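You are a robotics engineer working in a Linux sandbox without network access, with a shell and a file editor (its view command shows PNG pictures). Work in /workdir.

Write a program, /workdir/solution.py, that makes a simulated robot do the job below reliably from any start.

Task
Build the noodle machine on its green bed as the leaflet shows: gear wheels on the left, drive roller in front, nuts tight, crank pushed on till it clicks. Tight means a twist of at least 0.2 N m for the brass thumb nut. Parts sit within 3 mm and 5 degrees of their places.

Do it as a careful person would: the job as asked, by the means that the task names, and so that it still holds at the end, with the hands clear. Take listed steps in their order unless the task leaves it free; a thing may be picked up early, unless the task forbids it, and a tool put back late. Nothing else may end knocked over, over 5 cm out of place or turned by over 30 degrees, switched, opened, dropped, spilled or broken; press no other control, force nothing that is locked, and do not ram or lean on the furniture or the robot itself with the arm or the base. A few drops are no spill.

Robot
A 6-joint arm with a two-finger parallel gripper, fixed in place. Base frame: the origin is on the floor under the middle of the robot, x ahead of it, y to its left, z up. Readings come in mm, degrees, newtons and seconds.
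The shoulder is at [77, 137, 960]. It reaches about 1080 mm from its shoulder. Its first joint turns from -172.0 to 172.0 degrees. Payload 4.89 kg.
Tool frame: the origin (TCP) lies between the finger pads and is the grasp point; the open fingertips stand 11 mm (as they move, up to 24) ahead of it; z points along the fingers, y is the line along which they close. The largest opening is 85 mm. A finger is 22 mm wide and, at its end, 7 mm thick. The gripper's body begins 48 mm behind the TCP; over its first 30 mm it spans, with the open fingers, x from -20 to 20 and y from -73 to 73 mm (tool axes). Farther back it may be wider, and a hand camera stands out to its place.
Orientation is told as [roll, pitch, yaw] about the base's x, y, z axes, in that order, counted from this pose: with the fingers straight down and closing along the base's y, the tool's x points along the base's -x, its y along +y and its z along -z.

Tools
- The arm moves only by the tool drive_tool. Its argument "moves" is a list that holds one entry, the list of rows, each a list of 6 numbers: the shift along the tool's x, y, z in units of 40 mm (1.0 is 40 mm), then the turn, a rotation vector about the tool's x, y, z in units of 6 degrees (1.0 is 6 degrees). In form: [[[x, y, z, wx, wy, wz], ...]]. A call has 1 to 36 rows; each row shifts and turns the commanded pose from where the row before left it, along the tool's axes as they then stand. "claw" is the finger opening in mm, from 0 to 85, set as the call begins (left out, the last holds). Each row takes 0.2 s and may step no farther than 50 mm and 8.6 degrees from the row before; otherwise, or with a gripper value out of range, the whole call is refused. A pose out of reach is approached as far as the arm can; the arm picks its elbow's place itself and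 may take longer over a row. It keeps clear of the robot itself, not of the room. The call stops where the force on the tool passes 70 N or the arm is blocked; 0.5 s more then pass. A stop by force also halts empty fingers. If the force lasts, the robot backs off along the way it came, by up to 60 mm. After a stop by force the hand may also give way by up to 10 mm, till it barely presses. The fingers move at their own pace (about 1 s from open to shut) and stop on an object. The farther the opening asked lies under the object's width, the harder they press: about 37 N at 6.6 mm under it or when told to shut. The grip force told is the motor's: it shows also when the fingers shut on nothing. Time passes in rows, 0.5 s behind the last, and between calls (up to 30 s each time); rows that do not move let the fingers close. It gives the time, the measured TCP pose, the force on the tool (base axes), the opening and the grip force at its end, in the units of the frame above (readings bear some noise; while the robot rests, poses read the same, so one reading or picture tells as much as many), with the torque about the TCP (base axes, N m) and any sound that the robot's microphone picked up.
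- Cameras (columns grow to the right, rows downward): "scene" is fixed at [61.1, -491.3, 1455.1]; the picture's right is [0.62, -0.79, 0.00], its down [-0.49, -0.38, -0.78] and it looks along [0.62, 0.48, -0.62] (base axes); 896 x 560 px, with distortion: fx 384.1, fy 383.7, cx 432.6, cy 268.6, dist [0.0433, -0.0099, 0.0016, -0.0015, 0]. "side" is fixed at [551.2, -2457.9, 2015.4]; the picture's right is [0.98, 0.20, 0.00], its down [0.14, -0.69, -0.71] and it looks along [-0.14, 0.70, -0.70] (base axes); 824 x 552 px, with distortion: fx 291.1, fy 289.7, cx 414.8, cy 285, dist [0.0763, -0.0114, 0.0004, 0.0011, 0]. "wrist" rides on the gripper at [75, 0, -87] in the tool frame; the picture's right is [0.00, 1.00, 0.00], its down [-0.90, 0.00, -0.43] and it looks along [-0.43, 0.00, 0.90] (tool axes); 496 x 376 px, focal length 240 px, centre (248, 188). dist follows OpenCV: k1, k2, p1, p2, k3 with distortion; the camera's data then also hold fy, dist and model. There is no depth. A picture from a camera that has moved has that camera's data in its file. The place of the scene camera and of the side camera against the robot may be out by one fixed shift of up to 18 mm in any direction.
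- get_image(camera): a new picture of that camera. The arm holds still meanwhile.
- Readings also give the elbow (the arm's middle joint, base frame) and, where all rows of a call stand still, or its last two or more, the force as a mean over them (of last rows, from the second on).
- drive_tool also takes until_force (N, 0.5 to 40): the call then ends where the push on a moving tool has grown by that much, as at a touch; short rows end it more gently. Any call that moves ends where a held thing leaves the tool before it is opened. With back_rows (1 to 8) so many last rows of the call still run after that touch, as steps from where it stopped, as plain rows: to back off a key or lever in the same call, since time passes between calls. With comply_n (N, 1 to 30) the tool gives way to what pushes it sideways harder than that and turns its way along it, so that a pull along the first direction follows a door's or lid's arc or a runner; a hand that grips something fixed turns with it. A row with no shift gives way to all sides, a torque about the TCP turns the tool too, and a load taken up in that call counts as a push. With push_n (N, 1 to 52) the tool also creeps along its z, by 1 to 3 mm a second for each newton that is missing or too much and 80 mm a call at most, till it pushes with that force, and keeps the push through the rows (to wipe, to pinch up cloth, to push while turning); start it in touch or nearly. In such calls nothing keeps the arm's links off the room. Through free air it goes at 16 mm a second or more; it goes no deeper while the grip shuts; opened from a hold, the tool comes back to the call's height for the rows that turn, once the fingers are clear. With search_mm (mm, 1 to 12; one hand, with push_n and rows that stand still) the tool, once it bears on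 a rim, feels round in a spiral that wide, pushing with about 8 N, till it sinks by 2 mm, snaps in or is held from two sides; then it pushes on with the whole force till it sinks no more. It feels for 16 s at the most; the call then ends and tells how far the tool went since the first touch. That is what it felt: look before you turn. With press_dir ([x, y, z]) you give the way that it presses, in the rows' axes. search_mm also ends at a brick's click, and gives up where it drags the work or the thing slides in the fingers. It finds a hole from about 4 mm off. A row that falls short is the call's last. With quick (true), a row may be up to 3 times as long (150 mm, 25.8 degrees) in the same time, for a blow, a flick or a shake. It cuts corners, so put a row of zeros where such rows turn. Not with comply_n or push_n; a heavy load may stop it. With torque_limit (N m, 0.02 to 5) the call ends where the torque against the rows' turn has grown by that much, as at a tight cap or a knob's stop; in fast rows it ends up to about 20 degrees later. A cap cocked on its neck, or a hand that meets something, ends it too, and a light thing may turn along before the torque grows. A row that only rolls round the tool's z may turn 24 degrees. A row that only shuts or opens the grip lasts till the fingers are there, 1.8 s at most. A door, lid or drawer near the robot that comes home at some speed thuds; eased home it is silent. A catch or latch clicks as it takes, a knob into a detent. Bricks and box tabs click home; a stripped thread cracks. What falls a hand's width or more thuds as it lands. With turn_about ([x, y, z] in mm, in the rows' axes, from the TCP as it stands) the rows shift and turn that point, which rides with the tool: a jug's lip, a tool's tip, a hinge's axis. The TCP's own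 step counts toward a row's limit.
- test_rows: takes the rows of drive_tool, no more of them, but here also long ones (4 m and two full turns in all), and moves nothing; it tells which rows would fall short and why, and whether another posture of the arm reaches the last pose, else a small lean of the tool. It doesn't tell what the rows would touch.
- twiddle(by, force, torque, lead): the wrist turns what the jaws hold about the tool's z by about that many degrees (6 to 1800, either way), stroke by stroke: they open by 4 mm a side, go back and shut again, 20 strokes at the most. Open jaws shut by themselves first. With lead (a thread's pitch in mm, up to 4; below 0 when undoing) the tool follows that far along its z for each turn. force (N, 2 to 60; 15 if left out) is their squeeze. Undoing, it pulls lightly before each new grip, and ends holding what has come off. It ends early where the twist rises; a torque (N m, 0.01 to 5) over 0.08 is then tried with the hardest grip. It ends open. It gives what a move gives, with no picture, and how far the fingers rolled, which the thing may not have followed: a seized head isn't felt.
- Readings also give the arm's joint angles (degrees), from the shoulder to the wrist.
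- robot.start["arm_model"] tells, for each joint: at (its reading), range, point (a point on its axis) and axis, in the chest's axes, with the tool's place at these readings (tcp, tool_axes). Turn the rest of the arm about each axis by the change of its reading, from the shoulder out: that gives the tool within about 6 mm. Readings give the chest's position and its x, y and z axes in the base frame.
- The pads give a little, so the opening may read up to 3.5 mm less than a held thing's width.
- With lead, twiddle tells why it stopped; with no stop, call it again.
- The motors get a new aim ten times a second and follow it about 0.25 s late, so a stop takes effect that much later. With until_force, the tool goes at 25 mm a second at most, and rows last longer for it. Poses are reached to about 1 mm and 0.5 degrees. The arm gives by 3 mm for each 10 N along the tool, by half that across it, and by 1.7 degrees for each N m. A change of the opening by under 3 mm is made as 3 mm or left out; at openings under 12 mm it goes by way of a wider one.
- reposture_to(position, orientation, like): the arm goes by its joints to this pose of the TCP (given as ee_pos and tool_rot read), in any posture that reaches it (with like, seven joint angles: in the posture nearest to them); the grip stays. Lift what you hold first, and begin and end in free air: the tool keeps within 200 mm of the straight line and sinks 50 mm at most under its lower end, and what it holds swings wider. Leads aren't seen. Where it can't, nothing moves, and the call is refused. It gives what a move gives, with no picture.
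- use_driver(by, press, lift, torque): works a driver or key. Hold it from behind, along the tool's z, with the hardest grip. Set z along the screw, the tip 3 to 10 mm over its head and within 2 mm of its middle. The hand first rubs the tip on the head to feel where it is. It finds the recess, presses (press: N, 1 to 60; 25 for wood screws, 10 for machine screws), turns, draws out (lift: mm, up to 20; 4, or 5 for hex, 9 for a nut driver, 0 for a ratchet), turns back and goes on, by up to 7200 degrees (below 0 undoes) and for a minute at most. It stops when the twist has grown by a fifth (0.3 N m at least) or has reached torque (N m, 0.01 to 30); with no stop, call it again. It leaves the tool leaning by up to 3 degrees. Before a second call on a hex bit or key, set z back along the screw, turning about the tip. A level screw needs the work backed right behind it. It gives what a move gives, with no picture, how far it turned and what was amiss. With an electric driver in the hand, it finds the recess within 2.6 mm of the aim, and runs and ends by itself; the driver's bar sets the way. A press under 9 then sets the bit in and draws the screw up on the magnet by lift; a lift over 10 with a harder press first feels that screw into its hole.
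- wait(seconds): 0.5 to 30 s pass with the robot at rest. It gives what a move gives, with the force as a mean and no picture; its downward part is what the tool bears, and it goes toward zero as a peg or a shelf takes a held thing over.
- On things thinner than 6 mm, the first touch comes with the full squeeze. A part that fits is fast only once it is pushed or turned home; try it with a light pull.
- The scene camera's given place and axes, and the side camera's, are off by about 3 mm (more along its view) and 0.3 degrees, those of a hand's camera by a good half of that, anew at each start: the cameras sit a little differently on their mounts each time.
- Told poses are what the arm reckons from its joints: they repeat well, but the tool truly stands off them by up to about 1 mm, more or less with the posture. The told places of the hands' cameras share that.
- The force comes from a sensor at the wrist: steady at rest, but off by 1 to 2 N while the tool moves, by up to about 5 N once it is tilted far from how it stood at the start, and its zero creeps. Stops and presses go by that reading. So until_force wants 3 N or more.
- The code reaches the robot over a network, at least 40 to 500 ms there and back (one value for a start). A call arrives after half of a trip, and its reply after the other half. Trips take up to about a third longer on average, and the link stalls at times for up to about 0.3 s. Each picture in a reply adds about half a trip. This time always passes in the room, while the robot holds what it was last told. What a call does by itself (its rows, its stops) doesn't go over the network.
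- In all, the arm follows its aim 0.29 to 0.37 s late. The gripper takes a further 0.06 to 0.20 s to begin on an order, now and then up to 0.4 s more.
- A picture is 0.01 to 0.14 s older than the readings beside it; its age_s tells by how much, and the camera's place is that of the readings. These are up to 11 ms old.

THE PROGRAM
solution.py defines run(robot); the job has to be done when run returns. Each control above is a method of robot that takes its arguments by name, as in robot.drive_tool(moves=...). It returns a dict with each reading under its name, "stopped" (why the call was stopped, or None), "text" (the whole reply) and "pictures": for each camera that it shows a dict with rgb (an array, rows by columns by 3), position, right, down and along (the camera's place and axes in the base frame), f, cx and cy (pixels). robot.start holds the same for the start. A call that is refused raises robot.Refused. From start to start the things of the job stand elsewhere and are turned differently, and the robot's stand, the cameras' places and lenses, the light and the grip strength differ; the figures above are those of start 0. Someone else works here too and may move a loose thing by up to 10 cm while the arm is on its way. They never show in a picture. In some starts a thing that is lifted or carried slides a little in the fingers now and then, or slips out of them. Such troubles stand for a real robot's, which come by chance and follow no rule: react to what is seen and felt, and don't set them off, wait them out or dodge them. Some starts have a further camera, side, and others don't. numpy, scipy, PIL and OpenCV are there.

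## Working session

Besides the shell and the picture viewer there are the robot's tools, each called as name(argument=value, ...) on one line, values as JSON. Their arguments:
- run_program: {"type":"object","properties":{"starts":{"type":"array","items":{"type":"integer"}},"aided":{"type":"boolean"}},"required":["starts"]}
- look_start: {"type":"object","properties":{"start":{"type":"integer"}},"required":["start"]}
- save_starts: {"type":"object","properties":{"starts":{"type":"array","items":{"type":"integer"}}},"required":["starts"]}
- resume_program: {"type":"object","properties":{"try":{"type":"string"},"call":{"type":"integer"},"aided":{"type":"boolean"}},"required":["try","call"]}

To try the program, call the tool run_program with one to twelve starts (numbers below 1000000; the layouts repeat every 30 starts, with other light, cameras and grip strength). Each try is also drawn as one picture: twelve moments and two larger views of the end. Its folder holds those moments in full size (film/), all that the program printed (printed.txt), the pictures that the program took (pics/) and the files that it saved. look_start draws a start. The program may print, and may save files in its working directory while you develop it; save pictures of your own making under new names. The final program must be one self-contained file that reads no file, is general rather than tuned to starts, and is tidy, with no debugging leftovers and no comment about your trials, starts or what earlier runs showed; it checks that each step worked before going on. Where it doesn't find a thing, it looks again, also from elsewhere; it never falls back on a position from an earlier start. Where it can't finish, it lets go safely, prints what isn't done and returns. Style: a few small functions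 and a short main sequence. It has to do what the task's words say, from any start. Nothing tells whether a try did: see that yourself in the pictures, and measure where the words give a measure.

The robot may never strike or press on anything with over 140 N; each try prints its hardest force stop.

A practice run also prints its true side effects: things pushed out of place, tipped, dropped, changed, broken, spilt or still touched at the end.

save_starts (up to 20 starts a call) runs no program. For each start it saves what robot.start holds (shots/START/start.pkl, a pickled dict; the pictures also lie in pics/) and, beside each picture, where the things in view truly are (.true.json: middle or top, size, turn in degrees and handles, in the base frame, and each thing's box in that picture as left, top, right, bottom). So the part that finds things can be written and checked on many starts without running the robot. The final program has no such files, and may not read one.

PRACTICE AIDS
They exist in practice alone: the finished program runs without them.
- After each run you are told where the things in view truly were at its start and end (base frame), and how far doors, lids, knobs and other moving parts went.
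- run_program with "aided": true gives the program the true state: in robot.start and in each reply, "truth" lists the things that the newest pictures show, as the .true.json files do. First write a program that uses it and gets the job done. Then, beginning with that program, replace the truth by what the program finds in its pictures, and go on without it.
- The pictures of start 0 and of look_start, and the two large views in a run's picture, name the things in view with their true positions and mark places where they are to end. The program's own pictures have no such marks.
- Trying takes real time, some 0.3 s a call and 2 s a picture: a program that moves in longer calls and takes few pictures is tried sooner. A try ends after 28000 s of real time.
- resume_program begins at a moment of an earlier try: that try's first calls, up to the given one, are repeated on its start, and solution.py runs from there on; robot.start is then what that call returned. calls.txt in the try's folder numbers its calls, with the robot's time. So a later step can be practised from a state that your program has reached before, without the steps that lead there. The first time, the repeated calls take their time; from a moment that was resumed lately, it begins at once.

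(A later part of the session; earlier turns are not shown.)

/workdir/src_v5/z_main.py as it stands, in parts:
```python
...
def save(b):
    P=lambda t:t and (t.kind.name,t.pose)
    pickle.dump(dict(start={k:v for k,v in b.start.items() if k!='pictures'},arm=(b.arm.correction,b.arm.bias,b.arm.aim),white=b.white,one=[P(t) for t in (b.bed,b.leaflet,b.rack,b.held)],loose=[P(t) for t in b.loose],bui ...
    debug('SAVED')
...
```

```bash
cd /workdir; ls runs | grep 033; for d in runs/033_*; do echo "== $d"; ls $d | head -20; cat $d/printed.txt | tail -20; done; cmp solution.py final_a.py && echo same
```

```text
033_start105
033_start106
033_start107
033_start108
033_start109
033_start110
033_start111
033_start112
033_start113
033_start114
== runs/033_start105
calls.txt
film
film.png
pics
printed.txt
solution.py
== runs/033_start106
calls.txt
film
film.png
pics
printed.txt
solution.py
== runs/033_start107
calls.txt
film
film.png
pics
printed.txt
solution.py
== runs/033_start108
calls.txt
film
film.png
pics
printed.txt
solution.py
== runs/033_start109
calls.txt
film
film.png
pics
printed.txt
solution.py
Stopped, as a dough hopper is not to be found. Not done: dough hopper, crank.
== runs/033_start110
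calls.txt
film
film.png
pics
printed.txt
solution.py
== runs/033_start111
calls.txt
film
film.png
pics
printed.txt
solution.py
== runs/033_start112
calls.txt
film
film.png
pics
printed.txt
solution.py
== runs/033_start113
calls.txt
film
film.png
pics
printed.txt
solution.py
== runs/033_start114
calls.txt
film
film.png
pics
printed.txt
solution.py
same
```

```bash
cd /workdir; head -c 2500 runs/033_start105/calls.txt; echo; wc -l runs/033_*/calls.txt; ls runs/033_start105/film; ls runs/033_start105/pics | wc -l
```

```text
1 5.7 s drive_tool
2 5.8 s get_image
3 11.8 s drive_tool
4 12.0 s get_image
5 15.7 s drive_tool
6 15.9 s get_image
7 19.6 s drive_tool
8 19.8 s get_image
9 23.5 s drive_tool
10 23.6 s get_image
11 28.8 s drive_tool
12 29.0 s get_image
13 31.7 s drive_tool
14 31.8 s get_image
15 34.6 s drive_tool
16 34.8 s get_image
17 37.5 s drive_tool
18 37.8 s get_image
19 40.1 s drive_tool
20 40.3 s get_image
21 43.2 s drive_tool
22 43.4 s get_image
23 46.1 s drive_tool
24 46.3 s get_image
25 80.2 s drive_tool
26 80.3 s get_image
27 82.7 s drive_tool
28 85.3 s drive_tool
29 87.2 s drive_tool
30 89.0 s drive_tool
31 89.1 s get_image
32 96.1 s drive_tool
33 96.3 s get_image
34 98.0 s drive_tool
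35 101.0 s drive_tool
36 102.9 s drive_tool
37 104.9 s drive_tool
38 107.0 s drive_tool
39 107.1 s get_image
40 113.6 s drive_tool
41 113.8 s get_image
42 116.1 s drive_tool
43 118.7 s drive_tool
44 120.1 s drive_tool
45 121.9 s drive_tool
46 122.1 s get_image
47 125.9 s drive_tool
48 126.1 s get_image
49 127.6 s drive_tool
50 129.1 s drive_tool
51 136.9 s drive_tool
52 138.8 s drive_tool
53 140.8 s drive_tool
54 142.3 s drive_tool
55 142.4 s get_image
56 147.1 s drive_tool
57 147.3 s get_image
58 149.8 s drive_tool
59 152.4 s drive_tool
60 153.8 s drive_tool
61 155.7 s drive_tool
62 155.8 s get_image
63 160.8 s drive_tool
64 160.9 s get_image
65 162.5 s drive_tool
66 170.3 s drive_tool
67 172.0 s drive_tool
68 174.0 s drive_tool
69 175.6 s drive_tool
70 175.8 s get_image
71 180.8 s drive_tool
72 180.9 s get_image
73 183.4 s drive_tool
74 186.2 s drive_tool
75 187.9 s drive_tool
76 189.7 s drive_tool
77 189.8 s get_image
78 194.4 s drive_tool
79 194.6 s get_image
80 196.7 s drive_tool
81 198.1 s drive_tool
82 199.5 s drive_tool
83 203.2 s drive_tool
84 204.4 s drive_tool
85 206.4 s drive_tool
86 208.3 s drive_tool
87 208.4 s get_image
88 212.6 s drive_tool
89 212.7 s get_image
90 215.1 s drive_tool
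91 217.7 s drive_tool
92 219.3 s drive_tool
93 221.1 s drive_tool
94 221.3 s get_image
95 228.4 s drive_tool
96 228.5 s get_image
97 230.7 s drive_tool
98 233.5 s drive_tool
99 235.2 s drive_tool
100 237.4 s drive_tool
101 239.0 s drive_tool
102 241.1 s drive_tool
103 246.3 s drive_tool
104 246.4 s get_image
105 252.3 s drive_tool
106 252.4 s get_image
107 255.7 s drive_tool
108 258.6 s drive_tool
109 260.0 s drive_tool
110 261.8 s drive_tool
111 261.9 s get_image
112 266.2 s drive_tool
113 266.4 s get_image
114 268.4 s drive_tool
115 270.5 s drive_tool
116 272.4 s drive_tool
117 274.4 s
   396 runs/033_start105/calls.txt
   432 runs/033_start106/calls.txt
   436 runs/033_start107/calls.txt
   591 runs/033_start108/calls.txt
   925 runs/033_start109/calls.txt
   478 runs/033_start110/calls.txt
   393 runs/033_start111/calls.txt
   443 runs/033_start112/calls.txt
   435 runs/033_start113/calls.txt
   407 runs/033_start114/calls.txt
  4936 total
00_0s.png
01_40s.png
02_96s.png
03_147s.png
04_218s.png
05_274s.png
06_387s.png
07_494s.png
08_757s.png
09_1183s.png
10_1342s.png
11_1550s.png
218
```

View /workdir/runs/033_start109/film.png

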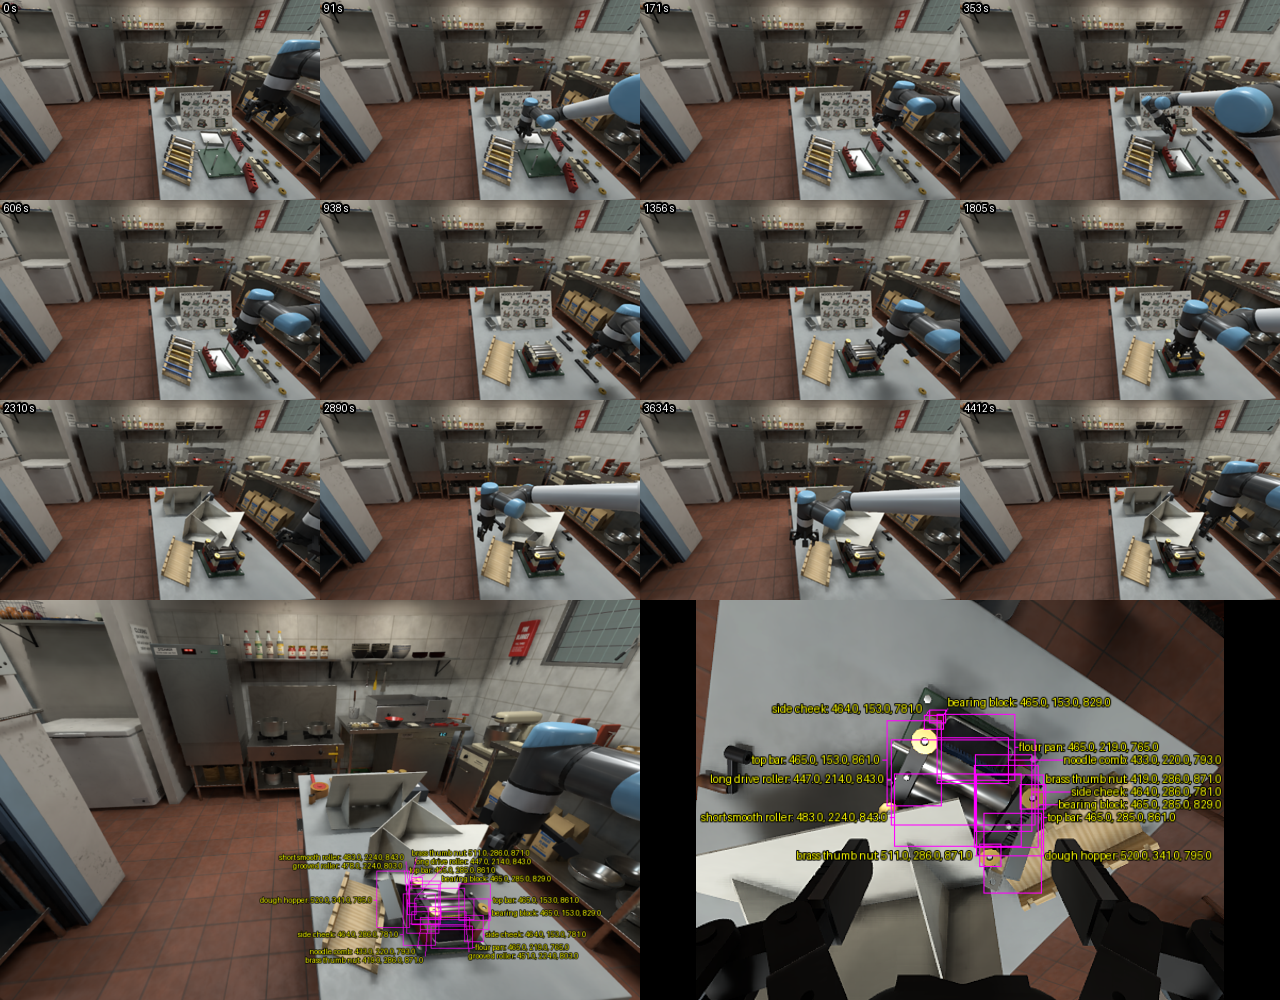

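```bash
cd /workdir; awk '$2>1900 && $2<2330' runs/033_start109/calls.txt | head -120; ls runs/033_start109/pics | head -5; ls runs/033_start109/pics | wc -l; ls runs/033_start109/pics | grep -v json | tr '\n' ' ' | head -c 6000
```

```text
502 1953.9 s twiddle
503 1954.2 s get_image
504 1956.0 s drive_tool
505 1994.1 s twiddle
506 1994.4 s get_image
507 1996.2 s drive_tool
508 2009.0 s twiddle
509 2009.3 s get_image
510 2011.7 s drive_tool
511 2016.5 s drive_tool
512 2016.8 s get_image
513 2028.0 s drive_tool
514 2028.3 s get_image
515 2032.7 s drive_tool
516 2033.2 s get_image
517 2037.6 s drive_tool
518 2038.0 s get_image
519 2044.7 s drive_tool
520 2045.0 s get_image
521 2059.6 s drive_tool
522 2062.4 s drive_tool
523 2064.2 s drive_tool
524 2066.4 s drive_tool
525 2066.8 s get_image
526 2078.6 s drive_tool
527 2079.0 s get_image
528 2088.1 s drive_tool
529 2092.0 s drive_tool
530 2093.6 s drive_tool
531 2095.2 s drive_tool
532 2097.4 s drive_tool
533 2099.7 s drive_tool
534 2102.3 s drive_tool
535 2119.4 s drive_tool
536 2122.1 s drive_tool
537 2124.8 s drive_tool
538 2127.2 s drive_tool
539 2128.8 s drive_tool
540 2130.6 s drive_tool
541 2131.0 s get_image
542 2133.9 s drive_tool
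543 2135.5 s drive_tool
544 2137.1 s drive_tool
545 2140.8 s drive_tool
546 2143.4 s drive_tool
547 2145.7 s drive_tool
548 2147.7 s drive_tool
549 2148.0 s get_image
550 2153.0 s drive_tool
551 2153.3 s get_image
552 2156.8 s drive_tool
553 2157.3 s get_image
554 2162.4 s drive_tool
555 2162.7 s get_image
556 2172.0 s drive_tool
557 2172.3 s get_image
558 2176.3 s drive_tool
559 2176.7 s get_image
560 2180.7 s drive_tool
561 2181.0 s get_image
562 2218.5 s drive_tool
563 2218.9 s get_image
564 2222.8 s drive_tool
565 2223.2 s get_image
566 2227.2 s drive_tool
567 2227.7 s get_image
568 2262.7 s drive_tool
569 2263.1 s get_image
570 2267.1 s drive_tool
571 2267.5 s get_image
572 2271.6 s drive_tool
573 2271.9 s get_image
574 2309.9 s drive_tool
575 2310.2 s get_image
576 2313.2 s drive_tool
577 2313.6 s get_image
578 2316.6 s drive_tool
579 2316.9 s get_image
580 2319.9 s drive_tool
581 2320.2 s get_image
582 2323.2 s drive_tool
583 2323.7 s get_image
584 2327.7 s drive_tool
585 2328.0 s get_image
000_scene.json
000_scene.png
000_side.json
000_side.png
000_wrist.json
688
000_scene.png 000_side.png 000_wrist.png 002_wrist.png 005_wrist.png 007_wrist.png 010_wrist.png 012_wrist.png 015_wrist.png 017_wrist.png 020_wrist.png 022_wrist.png 025_wrist.png 027_wrist.png 030_wrist.png 033_wrist.png 039_wrist.png 042_wrist.png 051_wrist.png 053_wrist.png 057_wrist.png 063_wrist.png 066_wrist.png 075_wrist.png 078_wrist.png 084_wrist.png 087_wrist.png 090_wrist.png 092_wrist.png 095_wrist.png 097_wrist.png 099_wrist.png 102_wrist.png 107_wrist.png 111_wrist.png 117_wrist.png 120_wrist.png 122_wrist.png 124_wrist.png 130_wrist.png 132_wrist.png 139_wrist.png 141_wrist.png 143_wrist.png 146_wrist.png 151_wrist.png 155_wrist.png 157_wrist.png 159_wrist.png 162_wrist.png 164_wrist.png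 166_wrist.png 169_wrist.png 174_wrist.png 176_wrist.png 183_wrist.png 185_wrist.png 187_wrist.png 189_wrist.png 195_wrist.png 197_wrist.png 203_wrist.png 206_wrist.png 208_wrist.png 210_wrist.png 215_wrist.png 217_wrist.png 226_wrist.png 228_wrist.png 233_wrist.png 236_wrist.png 243_wrist.png 245_wrist.png 250_wrist.png 253_wrist.png 262_wrist.png 264_wrist.png 270_wrist.png 272_wrist.png 278_wrist.png 280_wrist.png 285_wrist.png 288_wrist.png 294_wrist.png 296_wrist.png 301_wrist.png 303_wrist.png 312_wrist.png 314_wrist.png 319_wrist.png 321_wrist.png 328_wrist.png 330_wrist.png 335_wrist.png 337_wrist.png 344_wrist.png 346_wrist.png 352_wrist.png 354_wrist.png 360_wrist.png 363_wrist.png 368_wrist.png 370_wrist.png 379_wrist.png 382_wrist.png 387_wrist.png 389_wrist.png 395_wrist.png 397_wrist.png 402_wrist.png 405_wrist.png 411_wrist.png 417_wrist.png 421_wrist.png 426_wrist.png 430_wrist.png 434_wrist.png 439_wrist.png 441_wrist.png 448_wrist.png 453_wrist.png 458_wrist.png 464_wrist.png 467_wrist.png 470_wrist.png 476_wrist.png 478_wrist.png 485_wrist.png 487_wrist.png 492_wrist.png 495_wrist.png 499_wrist.png 504_wrist.png 507_wrist.png 512_wrist.png 514_wrist.png 521_wrist.png 523_wrist.png 525_wrist.png 527_wrist.png 532_wrist.png 534_wrist.png 543_wrist.png 545_wrist.png 549_wrist.png 555_wrist.png 558_wrist.png 561_wrist.png 564_wrist.png 566_wrist.png 568_wrist.png 570_wrist.png 572_wrist.png 578_wrist.png 580_wrist.png 594_wrist.png 602_wrist.png 604_wrist.png 606_wrist.png 608_wrist.png 611_wrist.png 613_wrist.png 615_wrist.png 617_wrist.png 619_wrist.png 621_wrist.png 623_wrist.png 625_wrist.png 627_wrist.png 630_wrist.png 632_wrist.png 634_wrist.png 636_wrist.png 638_wrist.png 640_wrist.png 642_wrist.png 644_wrist.png 646_wrist.png 648_wrist.png 651_wrist.png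 653_wrist.png 655_wrist.png 658_wrist.png 660_wrist.png 662_wrist.png 664_wrist.png 666_wrist.png 668_wrist.png 670_wrist.png 672_wrist.png 674_wrist.png 676_wrist.png 678_wrist.png 680_wrist.png 682_wrist.png 685_wrist.png 687_wrist.png 689_wrist.png 691_wrist.png 693_wrist.png 695_wrist.png 697_wrist.png 699_wrist.png 701_wrist.png 703_wrist.png 705_wrist.png 708_wrist.png 710_wrist.png 712_wrist.png 714_wrist.png 716_wrist.png 718_wrist.png 720_wrist.png 722_wrist.png 724_wrist.png 726_wrist.png 728_wrist.png 730_wrist.png 732_wrist.png 735_wrist.png 737_wrist.png 739_wrist.png 741_wrist.png 743_wrist.png 745_wrist.png 747_wrist.png 749_wrist.png 751_wrist.png 753_wrist.png 755_wrist.png 757_wrist.png 759_wrist.png 761_wrist.png 764_wrist.png 766_wrist.png 768_wrist.png 770_wrist.png 772_wrist.png 774_wrist.png 776_wrist.png 778_wrist.png 780_wrist.png 782_wrist.png 784_wrist.png 786_wrist.png 788_wrist.png 790_wrist.png 792_wrist.png 794_wrist.png 797_wrist.png 799_wrist.png 801_wrist.png 803_wrist.png 805_wrist.png 807_wrist.png 809_wrist.png 811_wrist.png 813_wrist.png 815_wrist.png 817_wrist.png 819_wrist.png 821_wrist.png 823_wrist.png 825_wrist.png 827_wrist.png 830_wrist.png 832_wrist.png 834_wrist.png 836_wrist.png 838_wrist.png 840_wrist.png 842_wrist.png 844_wrist.png 846_wrist.png 848_wrist.png 850_wrist.png 852_wrist.png 854_wrist.png 856_wrist.png 858_wrist.png 860_wrist.png 863_wrist.png 865_wrist.png 867_wrist.png 869_wrist.png 871_wrist.png 873_wrist.png 875_wrist.png 877_wrist.png 879_wrist.png 881_wrist.png 883_wrist.png 885_wrist.png 887_wrist.png 889_wrist.png 891_wrist.png 893_wrist.png 895_wrist.png 897_wrist.png 900_wrist.png 902_wrist.png 904_wrist.png 906_wrist.png 908_wrist.png 910_wrist.png 912_wrist.png 914_wrist.png 916_wrist.png 918_wrist.png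 920_wrist.png 922_wrist.png 924_wrist.png 927_wrist.png 929_wrist.png 931_wrist.png 933_wrist.png 935_wrist.png 937_wrist.png 939_wrist.png 941_wrist.png 943_wrist.png 945_wrist.png 947_wrist.png 949_wrist.png 951_wrist.png 953_wrist.png 955_wrist.png 957_wrist.png 959_wrist.png 961_wrist.png 963_wrist.png 966_wrist.png 968_wrist.png 970_wrist.png 972_wrist.png 974_wrist.png 976_wrist.png 978_wrist.png 980_wrist.png 982_wrist.png 984_wrist.png 986_wrist.png 988_wrist.png 990_wrist.png 
```

```bash
cd /workdir; ls src; wc -l src/*; grep -n "hopper" src/*.py | head -80
```

```text
a_head.py
b1_shape.py
b2_parts.py
c_view.py
d_search.py
e_arm.py
f_bench.py
g_jobs.py
h_work.py
z_main.py
   67 src/a_head.py
  118 src/b1_shape.py
  233 src/b2_parts.py
  128 src/c_view.py
  218 src/d_search.py
  173 src/e_arm.py
  316 src/f_bench.py
  130 src/g_jobs.py
  391 src/h_work.py
   47 src/z_main.py
 1821 total
src/b2_parts.py:113:def hopper_shape():
src/b2_parts.py:223:HOPPER = Kind("dough hopper", 1, hopper_shape(), row_of(40, 30), STEEL,
src/g_jobs.py:113:        Job("dough hopper", HOPPER, either_way(shift(z=109)), HOPPER_GRIPS, 11, play=4.0),
```

```bash
cd /workdir; python3 - <<'E'
from PIL import Image, ImageDraw
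import glob,os
ns=[549,555,558,561,564,566,568,570,572,578,580,594,602,604,606,608]
W,H=496,376
im=Image.new('RGB',(W*4,H*4))
for i,n in enumerate(ns):
    p=Image.open(f'runs/033_start109/pics/{n:03d}_wrist.png').convert('RGB')
    d=ImageDraw.Draw(p); d.text((5,5),str(n),fill=(255,255,0))
    im.paste(p,((i%4)*W,(i//4)*H))
im.save('/tmp/m109.png')
E
cat runs/033_start109/pics/549_wrist.json; grep -n get_image runs/033_start109/calls.txt | wc -l
```

```text
{"position": [359.1, 240.0, 982.2], "right": [-0.6268, 0.7791, -0.0143], "down": [0.7003, 0.5713, 0.4281], "along": [0.3416, 0.2583, -0.9036], "f": 239.8, "cx": 248.0, "cy": 188.0, "age_s": 0.023}341
```

View /tmp/m109.png

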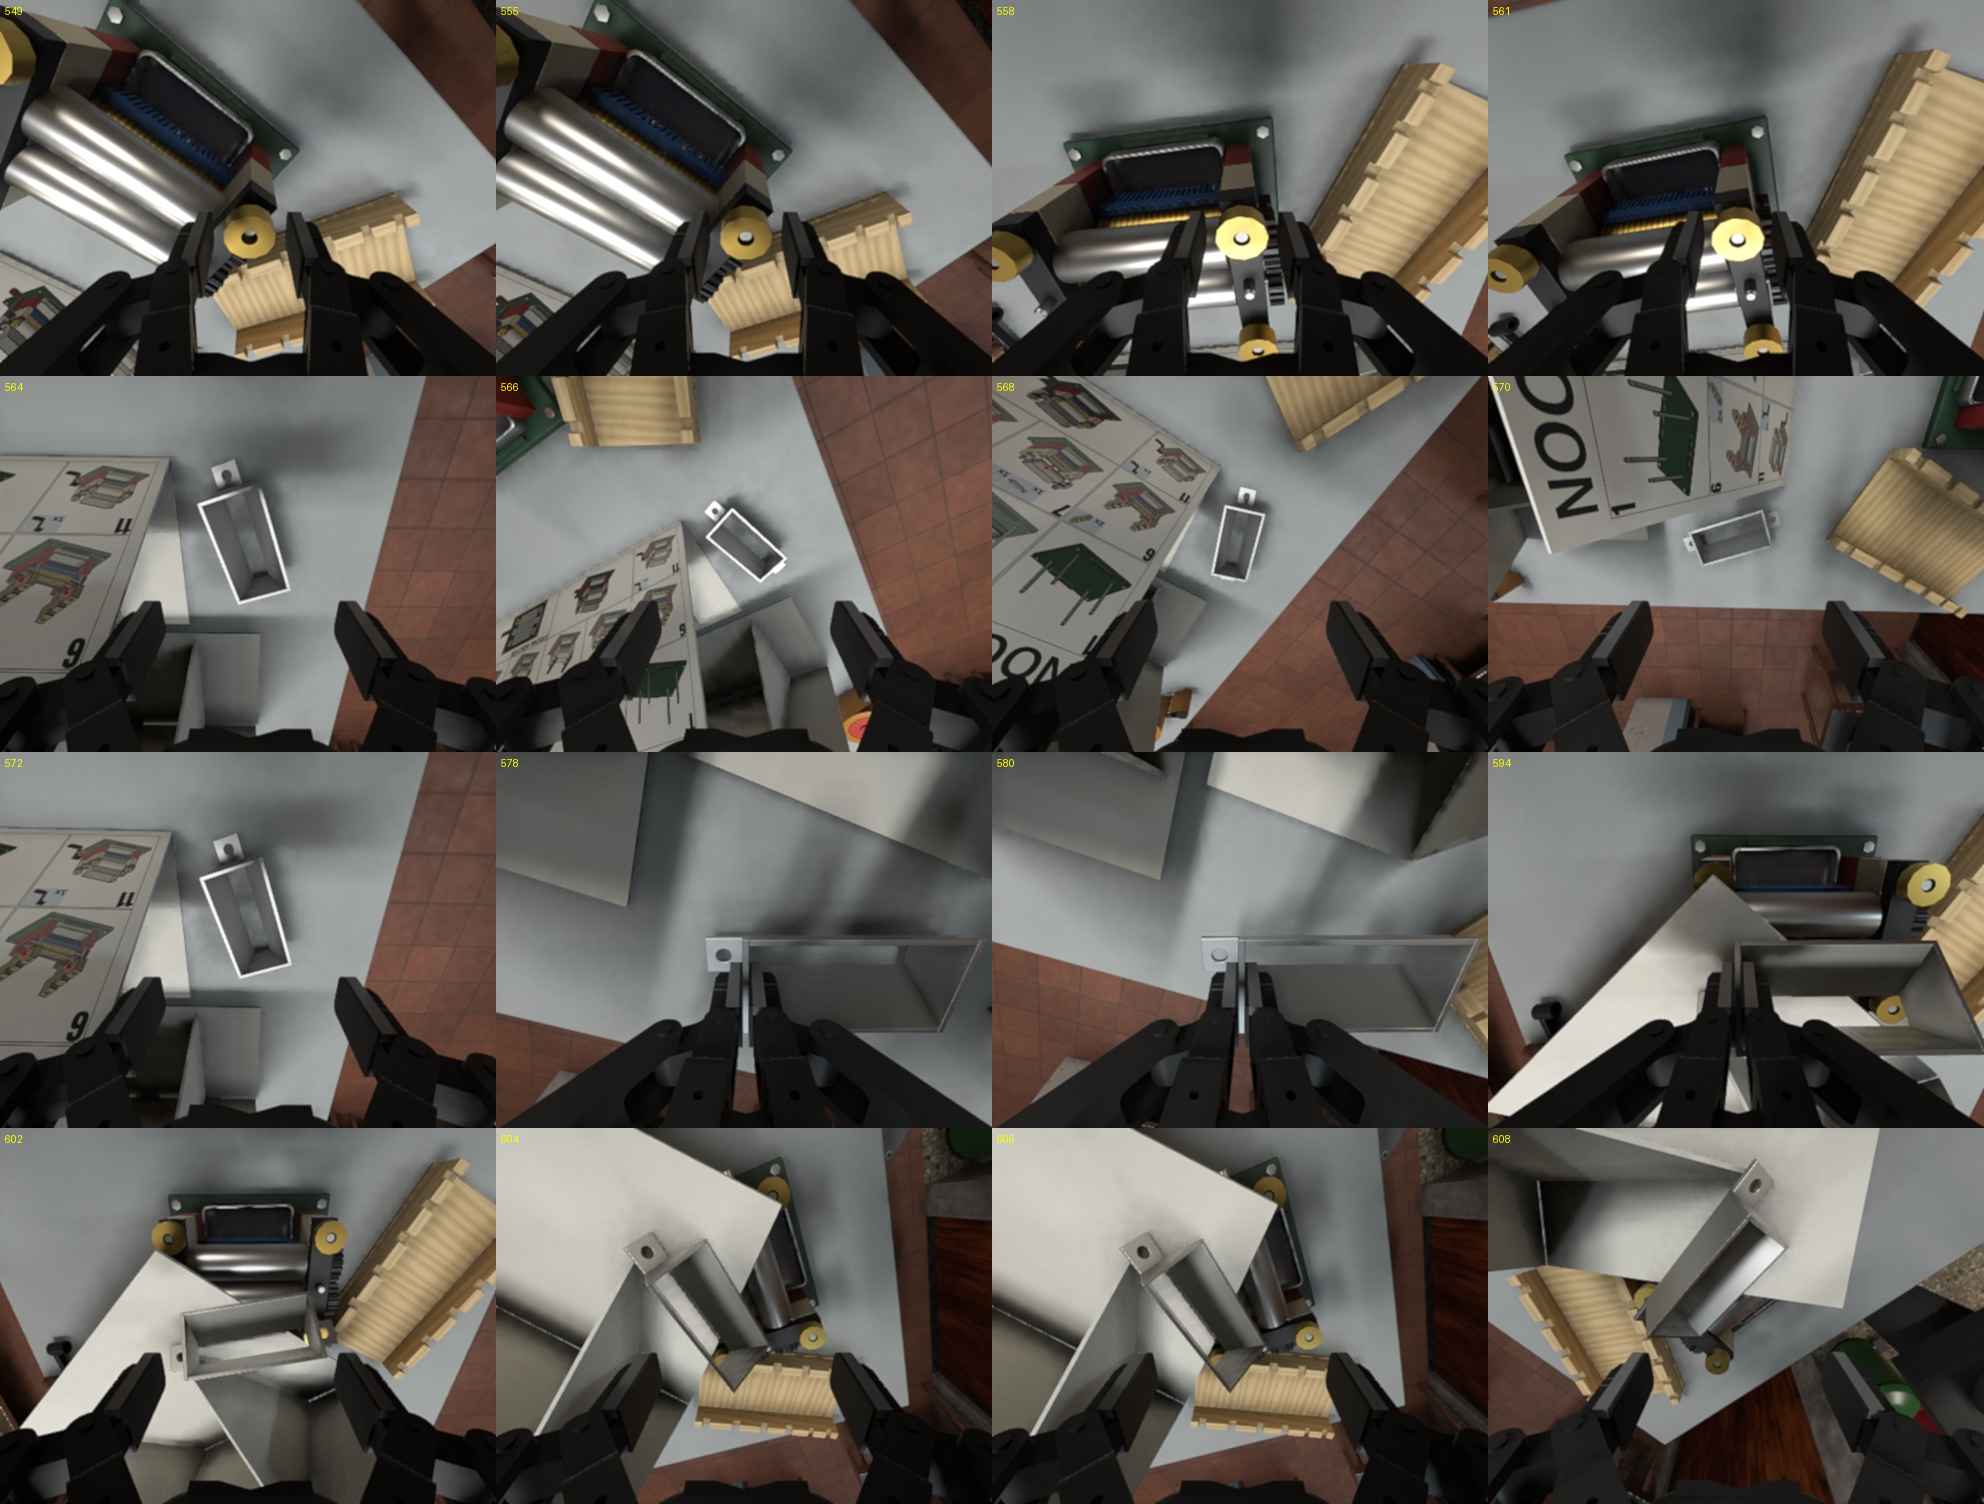

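```bash
cd /workdir; cat src/a_head.py src/e_arm.py src/g_jobs.py
```

```text
"""Builds the noodle machine on its green bed, in the order of the leaflet.

Parts are found by fitting their edge models to pictures of the hand camera.
Lengths are in mm, angles in degrees, and poses are 4 x 4 matrices. The machine
frame stands on the middle of the bed's top: x to the right, y to the back, z up.
"""
import contextlib
import copy
import functools
import itertools

import cv2
import numpy as np
from numpy.linalg import inv, norm
from scipy.spatial import ConvexHull
from scipy.spatial.transform import Rotation

EX, EY, EZ = np.eye(3)


class Trouble(Exception):
    """A step did not work out."""


# ---------------------------------------------------------------- poses

def shift(x=0.0, y=0.0, z=0.0):
    pose = np.eye(4)
    pose[:3, 3] = x, y, z
    return pose


def turn(x=0.0, y=0.0, z=0.0):
    pose = np.eye(4)
    pose[:3, :3] = cv2.Rodrigues(np.radians([x, y, z]))[0]
    return pose


def nudge(step):
    """The pose made of a shift (step[:3]) and a rotation vector (step[3:])."""
    return shift(*step[:3]) @ turn(*step[3:])


def between(a, b):
    """The step from pose a to pose b, in a's axes."""
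    rel = inv(a) @ b
    return np.r_[rel[:3, 3], Rotation.from_matrix(rel[:3, :3]).as_rotvec(degrees=True)]


def apply(pose, points):
    return np.asarray(points, float) @ pose[:3, :3].T + pose[:3, 3]


def heading(vector):
    return np.degrees(np.arctan2(vector[1], vector[0]))


def unit(vectors):
    return vectors / np.maximum(norm(vectors, axis=-1, keepdims=True), 1e-9)


def either_way(pose):
    return [pose, pose @ turn(z=180)]


DOWN = turn(y=180)


# ---------------------------------------------------------------- the arm

JOINTS = [0, 1, 3, 4, 5, 6]
LINK = 56


class Kinematics:
    """The arm's joints, for telling ahead what is in reach and where the links go."""

    def __init__(self, start):
        model = start["arm_model"]
        self.home, self.axes = np.array(model["at"])[JOINTS], unit(np.array(model["axis"])[JOINTS])
        self.points = np.array(model["point"])[JOINTS] + start["chest position"]
        self.limits = np.array(model["range"])[JOINTS] + (5, -5)
        self.limits[2, 0], self.limits[4] = 14, (25, 155)
        self.tool = shift(*np.add(model["tcp"], start["chest position"]))
        self.tool[:3, :3] = Rotation.from_matrix(np.transpose(model["tool_axes"])).as_matrix()

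    def forward(self, joints):
        """The tool's pose, and a point and the axis of each joint."""
        pose, points, axes = np.eye(4), [], []
        for point, axis, angle in zip(self.points, self.axes, joints - self.home):
            points.append(apply(pose, point))
            axes.append(pose[:3, :3] @ axis)
            pose = pose @ shift(*point) @ turn(*axis * angle) @ shift(*-point)
        return pose @ self.tool, np.array(points), np.array(axes)

    def bearing(self, point):
        return heading(point[:2] - self.points[0, :2])

    def solve(self, pose):
        """The joint angles for a pose of the tool, or None if it is out of reach."""
        first = self.bearing(pose[:3, 3]) - 12
        joints = np.array([first, 20, 90, 110, 90, (first - heading(-pose[:3, 0]) + 180) % 360 - 180])
        for _ in range(25):
            now, points, axes = self.forward(joints)
            error = (between(now, pose).reshape(2, 3) @ now[:3, :3].T).ravel()
            if norm(error) < 0.01:
                joints[5] = (joints[5] + 180) % 360 - 180
                return joints if np.all((joints > self.limits[:, 0]) & (joints < self.limits[:, 1])) else None
            slopes = np.r_[np.radians(np.cross(axes, now[:3, 3] - points)).T, axes.T]
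            step = np.linalg.lstsq(slopes, error, rcond=None)[0]
            joints = joints + step * min(1, 25 / np.abs(step).max())
        return None

    def links(self, joints):
        """Points along the forearm and the wrist; the links are up to LINK thick round them."""
        tool, points, _ = self.forward(joints)
        chain = [*points[2:], apply(tool, (0, 0, -190))]
        return np.vstack([np.linspace(a, b, 16) for a, b in zip(chain, chain[1:])])


def waypoints(start, goal, step):
    """Poses on the straight way between two poses, each within one row's reach of the last."""
    way = between(start, goal)
    count = int(max(norm(way[:3]) / step, norm(way[3:]) / 7.5)) + 1
    return [start @ nudge(way * (index + 1) / count) for index in range(count)]


class Arm:
    """Moves the tool to poses, and keeps track of the pose that it was last told."""

    def __init__(self, robot):
        self.robot, self.kinematics = robot, Kinematics(robot.start)
        self.correction, self.bias = np.eye(4), np.zeros(3)
        self.heard, self.grasp = "", 0.0
        self.read(robot.start)
        self.aim = self.pose

    def call(self, control, **arguments):
        try:
            return getattr(self.robot, control)(**arguments)
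        except self.robot.Refused as refusal:
            raise Trouble(f"a call was refused ({refusal})") from refusal

    def read(self, reply):
        self.reply, self.width, self.joints = reply, reply["width"], np.array(reply["joint angles"])[JOINTS]
        self.force = np.array(reply.get("mean force", reply["wrist_force"]), float)
        self.heard += "".join(line for line in reply["text"].splitlines() if line.startswith("heard"))
        self.pose = shift(*reply["ee_pos"] + self.bias)
        self.pose[:3, :3] = Rotation.from_euler("xyz", reply["tool_rot"], degrees=True).as_matrix() @ DOWN[:3, :3]

    def drive(self, poses, still=2, **options):
        """Goes through the poses and rests; returns why it was stopped, if it was."""
        way = [self.aim, *poses]
        rows = [between(a, b) / (40, 40, 40, 6, 6, 6) for a, b in zip(way, poses)] + [np.zeros(6)] * still
        for first in range(0, len(rows), 36):
            self.read(self.call("drive_tool", moves=[np.array(rows[first:first + 36]).tolist()], **options))
            if self.grasp and (self.width < 0.6 * self.grasp or self.reply["gripper_force"] < 3):
                self.aim, self.grasp = self.pose, 0.0
                raise Trouble("a part has slipped out of the fingers")
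            if self.reply["stopped"]:
                self.aim = self.pose
                return self.reply["stopped"]
        self.aim = way[-1]
        return None

    def follow(self, poses, **options):
        """Goes through poses in free air, where the reading also tells how far the arm sags."""
        stopped = self.drive(poses, **options)
        if stopped:
            raise Trouble(f"the arm was stopped: {stopped}")
        drift = between(self.aim, self.pose)
        if np.abs(drift / (1, 1, 1, 0.6, 0.6, 0.6)).max() > 1:
            self.aim = self.pose

    def move(self, goal, step=35.0, **options):
        self.follow(waypoints(self.aim, goal, step), **options)

    def align(self, goal, reach=0.0):
        """Moves to a pose as closely as the arm can, for a point that lies reach ahead of the TCP."""
        for _ in range(3):
            self.move(goal, 10)
            error = between(goal @ shift(z=reach), self.pose @ shift(z=reach))
            if np.abs(error / (0.5, 0.5, 0.8, 0.45, 0.45, 0.45)).max() < 1:
                return
            self.aim = self.aim @ nudge(0.8 * between(self.aim, self.pose))

    def touch(self, goal, force, gentle=(0.0, 0.0)):
        """Moves straight towards a pose, the first and last gentle mm slowly; tells whether a push ended that."""
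        start, way = self.aim, between(self.aim, goal)
        length = max(norm(way[:3]), 0.01)
        marks = [0.0]
        while marks[-1] < length:
            slow = marks[-1] < gentle[0] or marks[-1] + 4 > length - gentle[1]
            marks.append(min(length, marks[-1] + (1.3 if slow else 5)))
        if not self.drive([start @ nudge(way * mark / length) for mark in marks[1:]], until_force=force):
            return False
        self.aim = start @ nudge(way * np.clip(between(start, self.pose)[:3] @ way[:3] / length ** 2, 0, 1))
        return True

    def short_of(self, goal, way):
        """How far the tool is from a pose, along a way."""
        return (goal[:3, 3] - self.pose[:3, 3]) @ way

    def sink(self, goal, gentle, slack):
        """Touches on towards a pose, more firmly where it sticks; tells whether the tool came within slack."""
        way, force = unit(goal[:3, 3] - self.aim[:3, 3]), 6
        for _ in range(6):
            before = self.short_of(goal, way)
            if not self.touch(goal, force, gentle) or self.short_of(goal, way) < slack:
                return True
            debug("touched", force, before, self.short_of(goal, way), self.force)
            if force > 10 and before - self.short_of(goal, way) < 1.5:
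                break
            force = min(force + 3, 12)
        return False

    def press(self, way, force, **options):
        """Pushes along a way with a force."""
        self.drive([], still=6, push_n=force, press_dir=(way @ self.aim[:3, :3]).tolist(), **options)
        self.aim = self.pose

    def twiddle(self, **options):
        """Turns what is between the fingers; tells whether the twist rose to the torque."""
        self.read(self.call("twiddle", **options))
        self.aim = self.pose
        debug("twiddle", self.reply["text"].split("\n")[-3:])
        return "torque asked" in str(self.reply["stopped"])

    def claw(self, width):
        self.grasp = 0.0
        self.drive([], still=1, claw=width)

    def look(self):
        view = View(self.call("get_image", camera="wrist")["pictures"]["wrist"], self.correction)
        view.things = [(jaws_shape(round(self.width)), view.tool)]
        change = 0.5 * (view.tool[:3, 3] - self.pose[:3, 3])
        self.bias = self.bias + change
        self.aim, self.pose = shift(*change) @ self.aim, shift(*change) @ self.pose
        return view



# ---------------------------------------------------------------- the leaflet's steps

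class Grip:
    """A pose of the tool in a part's frame, with the fingertips depth beyond a point.

    The less usual a grip is, the more it costs. With a tilt, the hand comes in rolled by that
    much more, and the part swings into line as the fingers close.
    """

    def __init__(self, point, width, yaw, lean=0, roll=0, cost=0.0, spare=10, depth=0, tilt=0):
        self.width, self.opening = width, min(width + spare, 85)
        self.tool, self.start = (shift(*point) @ turn(z=yaw) @ turn(x=angle) @ turn(y=-lean) @ DOWN
                                 @ shift(z=depth - fingertip(width)) for angle in (roll, roll + tilt))
        self.cost = cost + abs(lean) / 15 + abs(tilt) / 6


def across(z, width, offsets=(0,), leans=(0,), cost=0.0, spare=10):
    """Grips across a long part."""
    return [Grip((x, 0, z), width, yaw, lean, cost=cost + abs(x) / 10, spare=spare)
            for x, yaw, lean in itertools.product(offsets, (0, 180), leans)]


def by_wall(side, distance, z, offsets, leans, cost=0.0, slope=0.0, depth=0, tilts=(0,)):
    """Grips on the wall of a vessel that faces a side, and on the wall opposite."""
    return [Grip(apply(turn(z=side + half), (x, -distance, z)), 3, side + half + 90 - 90 * hand, lean, hand * slope,
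                 cost + abs(x) / 10, 13, depth, hand * tilt)
            for half, x, hand, lean, tilt in itertools.product((0, 180), offsets, (1, -1), leans, tilts)]


def all_round(axis, width, points):
    """Grips that close along y, z or any level axis, from every side: for turning a part over."""
    ways = {"y": [(0, 0), (180, 0)], "z": [(0, 90), (0, -90)], "any": [(yaw, 0) for yaw in range(0, 360, 30)]}[axis]
    return [Grip(point, width, yaw, lean, roll) for point, (yaw, roll), lean
            in itertools.product(points, ways, range(0, 360, 15))]


def block_pinches(height):
    return all_round("y", 20, [(0, 0, height / 2)]) + all_round("z", height, [(0, 0, height / 2)])


class Job:
    """A part's way into the machine.

    The seats are poses of the part that all count as its place, and it comes to them against
    the direction out. It is guided from entry before its seat on, and slides freely till stop
    before it. Where the fingers have no room, it may be let go up to fall before its seat.
    It counts as in place within play of where it slides to.
    """

    def __init__(self, name, kind, seats, grips, entry, fall=0.0, stop=0.0, out=EZ, play=3.0):
        self.name, self.kind, self.seats, self.out = name, kind, seats, out
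        self.entry, self.fall, self.stop, self.play = entry, fall, stop, play
        self.grips = sorted(grips, key=lambda grip: grip.cost)

    def before(self, seat, distance):
        return shift(*self.out * distance) @ seat


def post_jobs(kind, z, grips, fall=0.0):
    return [Job(f"{name} {kind.name}", kind, either_way(shift(side * POST_X, 0, z) @ turn(z=90)), grips,
                POST_TOP - z, fall) for name, side in (("left", -1), ("right", 1))]


def roller_job(name, kind, y, z, radius, tilt):
    grips = [Grip((x, 0, 0), 2 * radius, yaw, cost=(7 - depth) / 2 + abs(x) / 4 + abs(roll) / 6, depth=depth, tilt=roll)
             for depth, x, yaw, roll in itertools.product((7, 4.5), (0, -30, 30), (0, 180), (0, -18, 18, -34, 34))]
    return Job(f"{name} {kind.name}", kind, [shift(0, y, z) @ turn(x=tilt)], grips, 11, 1.5, play=4.0)


def comb_job(name, y):
    askew = [Grip((0, 0, 0.5), 6, yaw, lean, cost=6, spare=8 + abs(tilt) / 3, tilt=tilt)
             for yaw, lean, tilt in itertools.product((0, 180), (0, -12, 12), (0, -20, 20)) if lean or tilt]
    return Job(f"{name} noodle comb", COMB, either_way(shift(0, y, 44)), across(0.5, 6, spare=8) + askew, 11, 18)


def nut_job(name, i, j):
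    seats = [shift(i * POST_X, j * POST_Y, 109) @ turn(z=yaw) for yaw in range(0, 360, 90)]
    return Job(f"{name} thumb nut", NUT, seats, NUT_GRIPS, 14, 8, 8)


def block_grips(height):
    return across(height - 22, 20, (0, -10, 10, -20, 20), (0, -15, 15, -30))


SHAFT = shift(79.5, -18.5, 89)
PAN_GRIPS = by_wall(0, 68, 10.5, (0, -15, 15), (0, -10)) + by_wall(90, 52.5, 7, (0, -15, 15), (0, 15, -15, 30), 1)
BAR_GRIPS = (across(3, 20, (0, -10, 10, -20, 20), (0, -15, 15, -30))
             + [Grip((0, 0, 15 + abs(lean) / 6), 8, yaw, lean, cost=4.5)
                for yaw in (0, 90, 180, 270) for lean in (0, 12, -12)])
HOPPER_GRIPS = (across(26, 55, (0, -25, 25), range(0, 51, 10), spare=14)
                + by_wall(90, 52.3, 34, (0,), range(-45, 46, 9), 2, depth=8)
                + by_wall(0, 23.3, 33, (0, -25, 25), range(0, 41, 10), 2, 21.5, 7.5, (0, 7, 14)))
NUT_GRIPS = [Grip((0, 0, 2.5), 25, yaw) for yaw in range(0, 360, 30)]
CRANK_GRIPS = [Grip((22, 30, -4 * side), 8, side * yaw, lean, 90 - 90 * side, cost=2 * (yaw < 0))
               for side, yaw, lean in itertools.product((1, -1), (90, -90), (0, -15, 15, -30, 30))]
PINCHES = {CHEEK: block_pinches(55), BLOCK: block_pinches(40),
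           BAR: all_round("y", 20, [(0, 0, 7)]) + all_round("z", 14, [(-22, 0, 7), (22, 0, 7)]),
           NUT: all_round("any", 25, [(0, 0, 10)]),
           COMB: (all_round("z", 29, itertools.product((0, -38, 38), (-2, 2), [-4]))
                  + all_round("z", 10.5, itertools.product((-68, 68), (-2, 2), [5.2])))}

JOBS = [Job("flour pan", PAN, either_way(shift()), PAN_GRIPS, 7, play=2.0),
        *post_jobs(CHEEK, 0, block_grips(55)),
        roller_job("back", GROOVED, 13.5, 49, 12.5, 0), roller_job("front", GROOVED, -13.5, 49, 12.5, 50),
        comb_job("back", 31), comb_job("front", -31),
        *post_jobs(BLOCK, 55, block_grips(40)),
        roller_job("back", SMOOTH, 18.5, 89, 17.5, 0), roller_job("front", DRIVE, -18.5, 89, 17.5, 45),
        *post_jobs(BAR, 95, BAR_GRIPS, 12),
        nut_job("back left", -1, 1), nut_job("front right", 1, -1),
        nut_job("back right", 1, 1), nut_job("front left", -1, -1),
        Job("dough hopper", HOPPER, either_way(shift(z=109)), HOPPER_GRIPS, 11, play=4.0),
        Job("crank", CRANK, [SHAFT @ turn(x=roll) for roll in (15, 30, 45, 135, 150, 165)], CRANK_GRIPS,
            16, 6, 0, EX)]
GRIPS = {job.kind: job.grips + PINCHES.get(job.kind, []) for job in JOBS}


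def is_steep(tool):
    """Whether the fingers point down and close about level, as they must on the table."""
    return tool[2, 2] < -0.6 and abs(tool[2, 1]) < 0.45


def onward_grips(kind, rest):
    """The grips by which a part at rest can be taken to the machine, or turned nearer to upright."""
    better = list(itertools.takewhile(lambda way: abs(way[2, 3] - rest[2, 3]) + abs(way[2, 2] - rest[2, 2]) > 0.01,
                                      kind.ways))
    grips = [grip for grip in GRIPS[kind] if is_steep(rest @ grip.tool)]
    turning = [grip for grip in grips if any(is_steep(way @ grip.tool) for way in better)]
    return (turning or grips)[:12]
```

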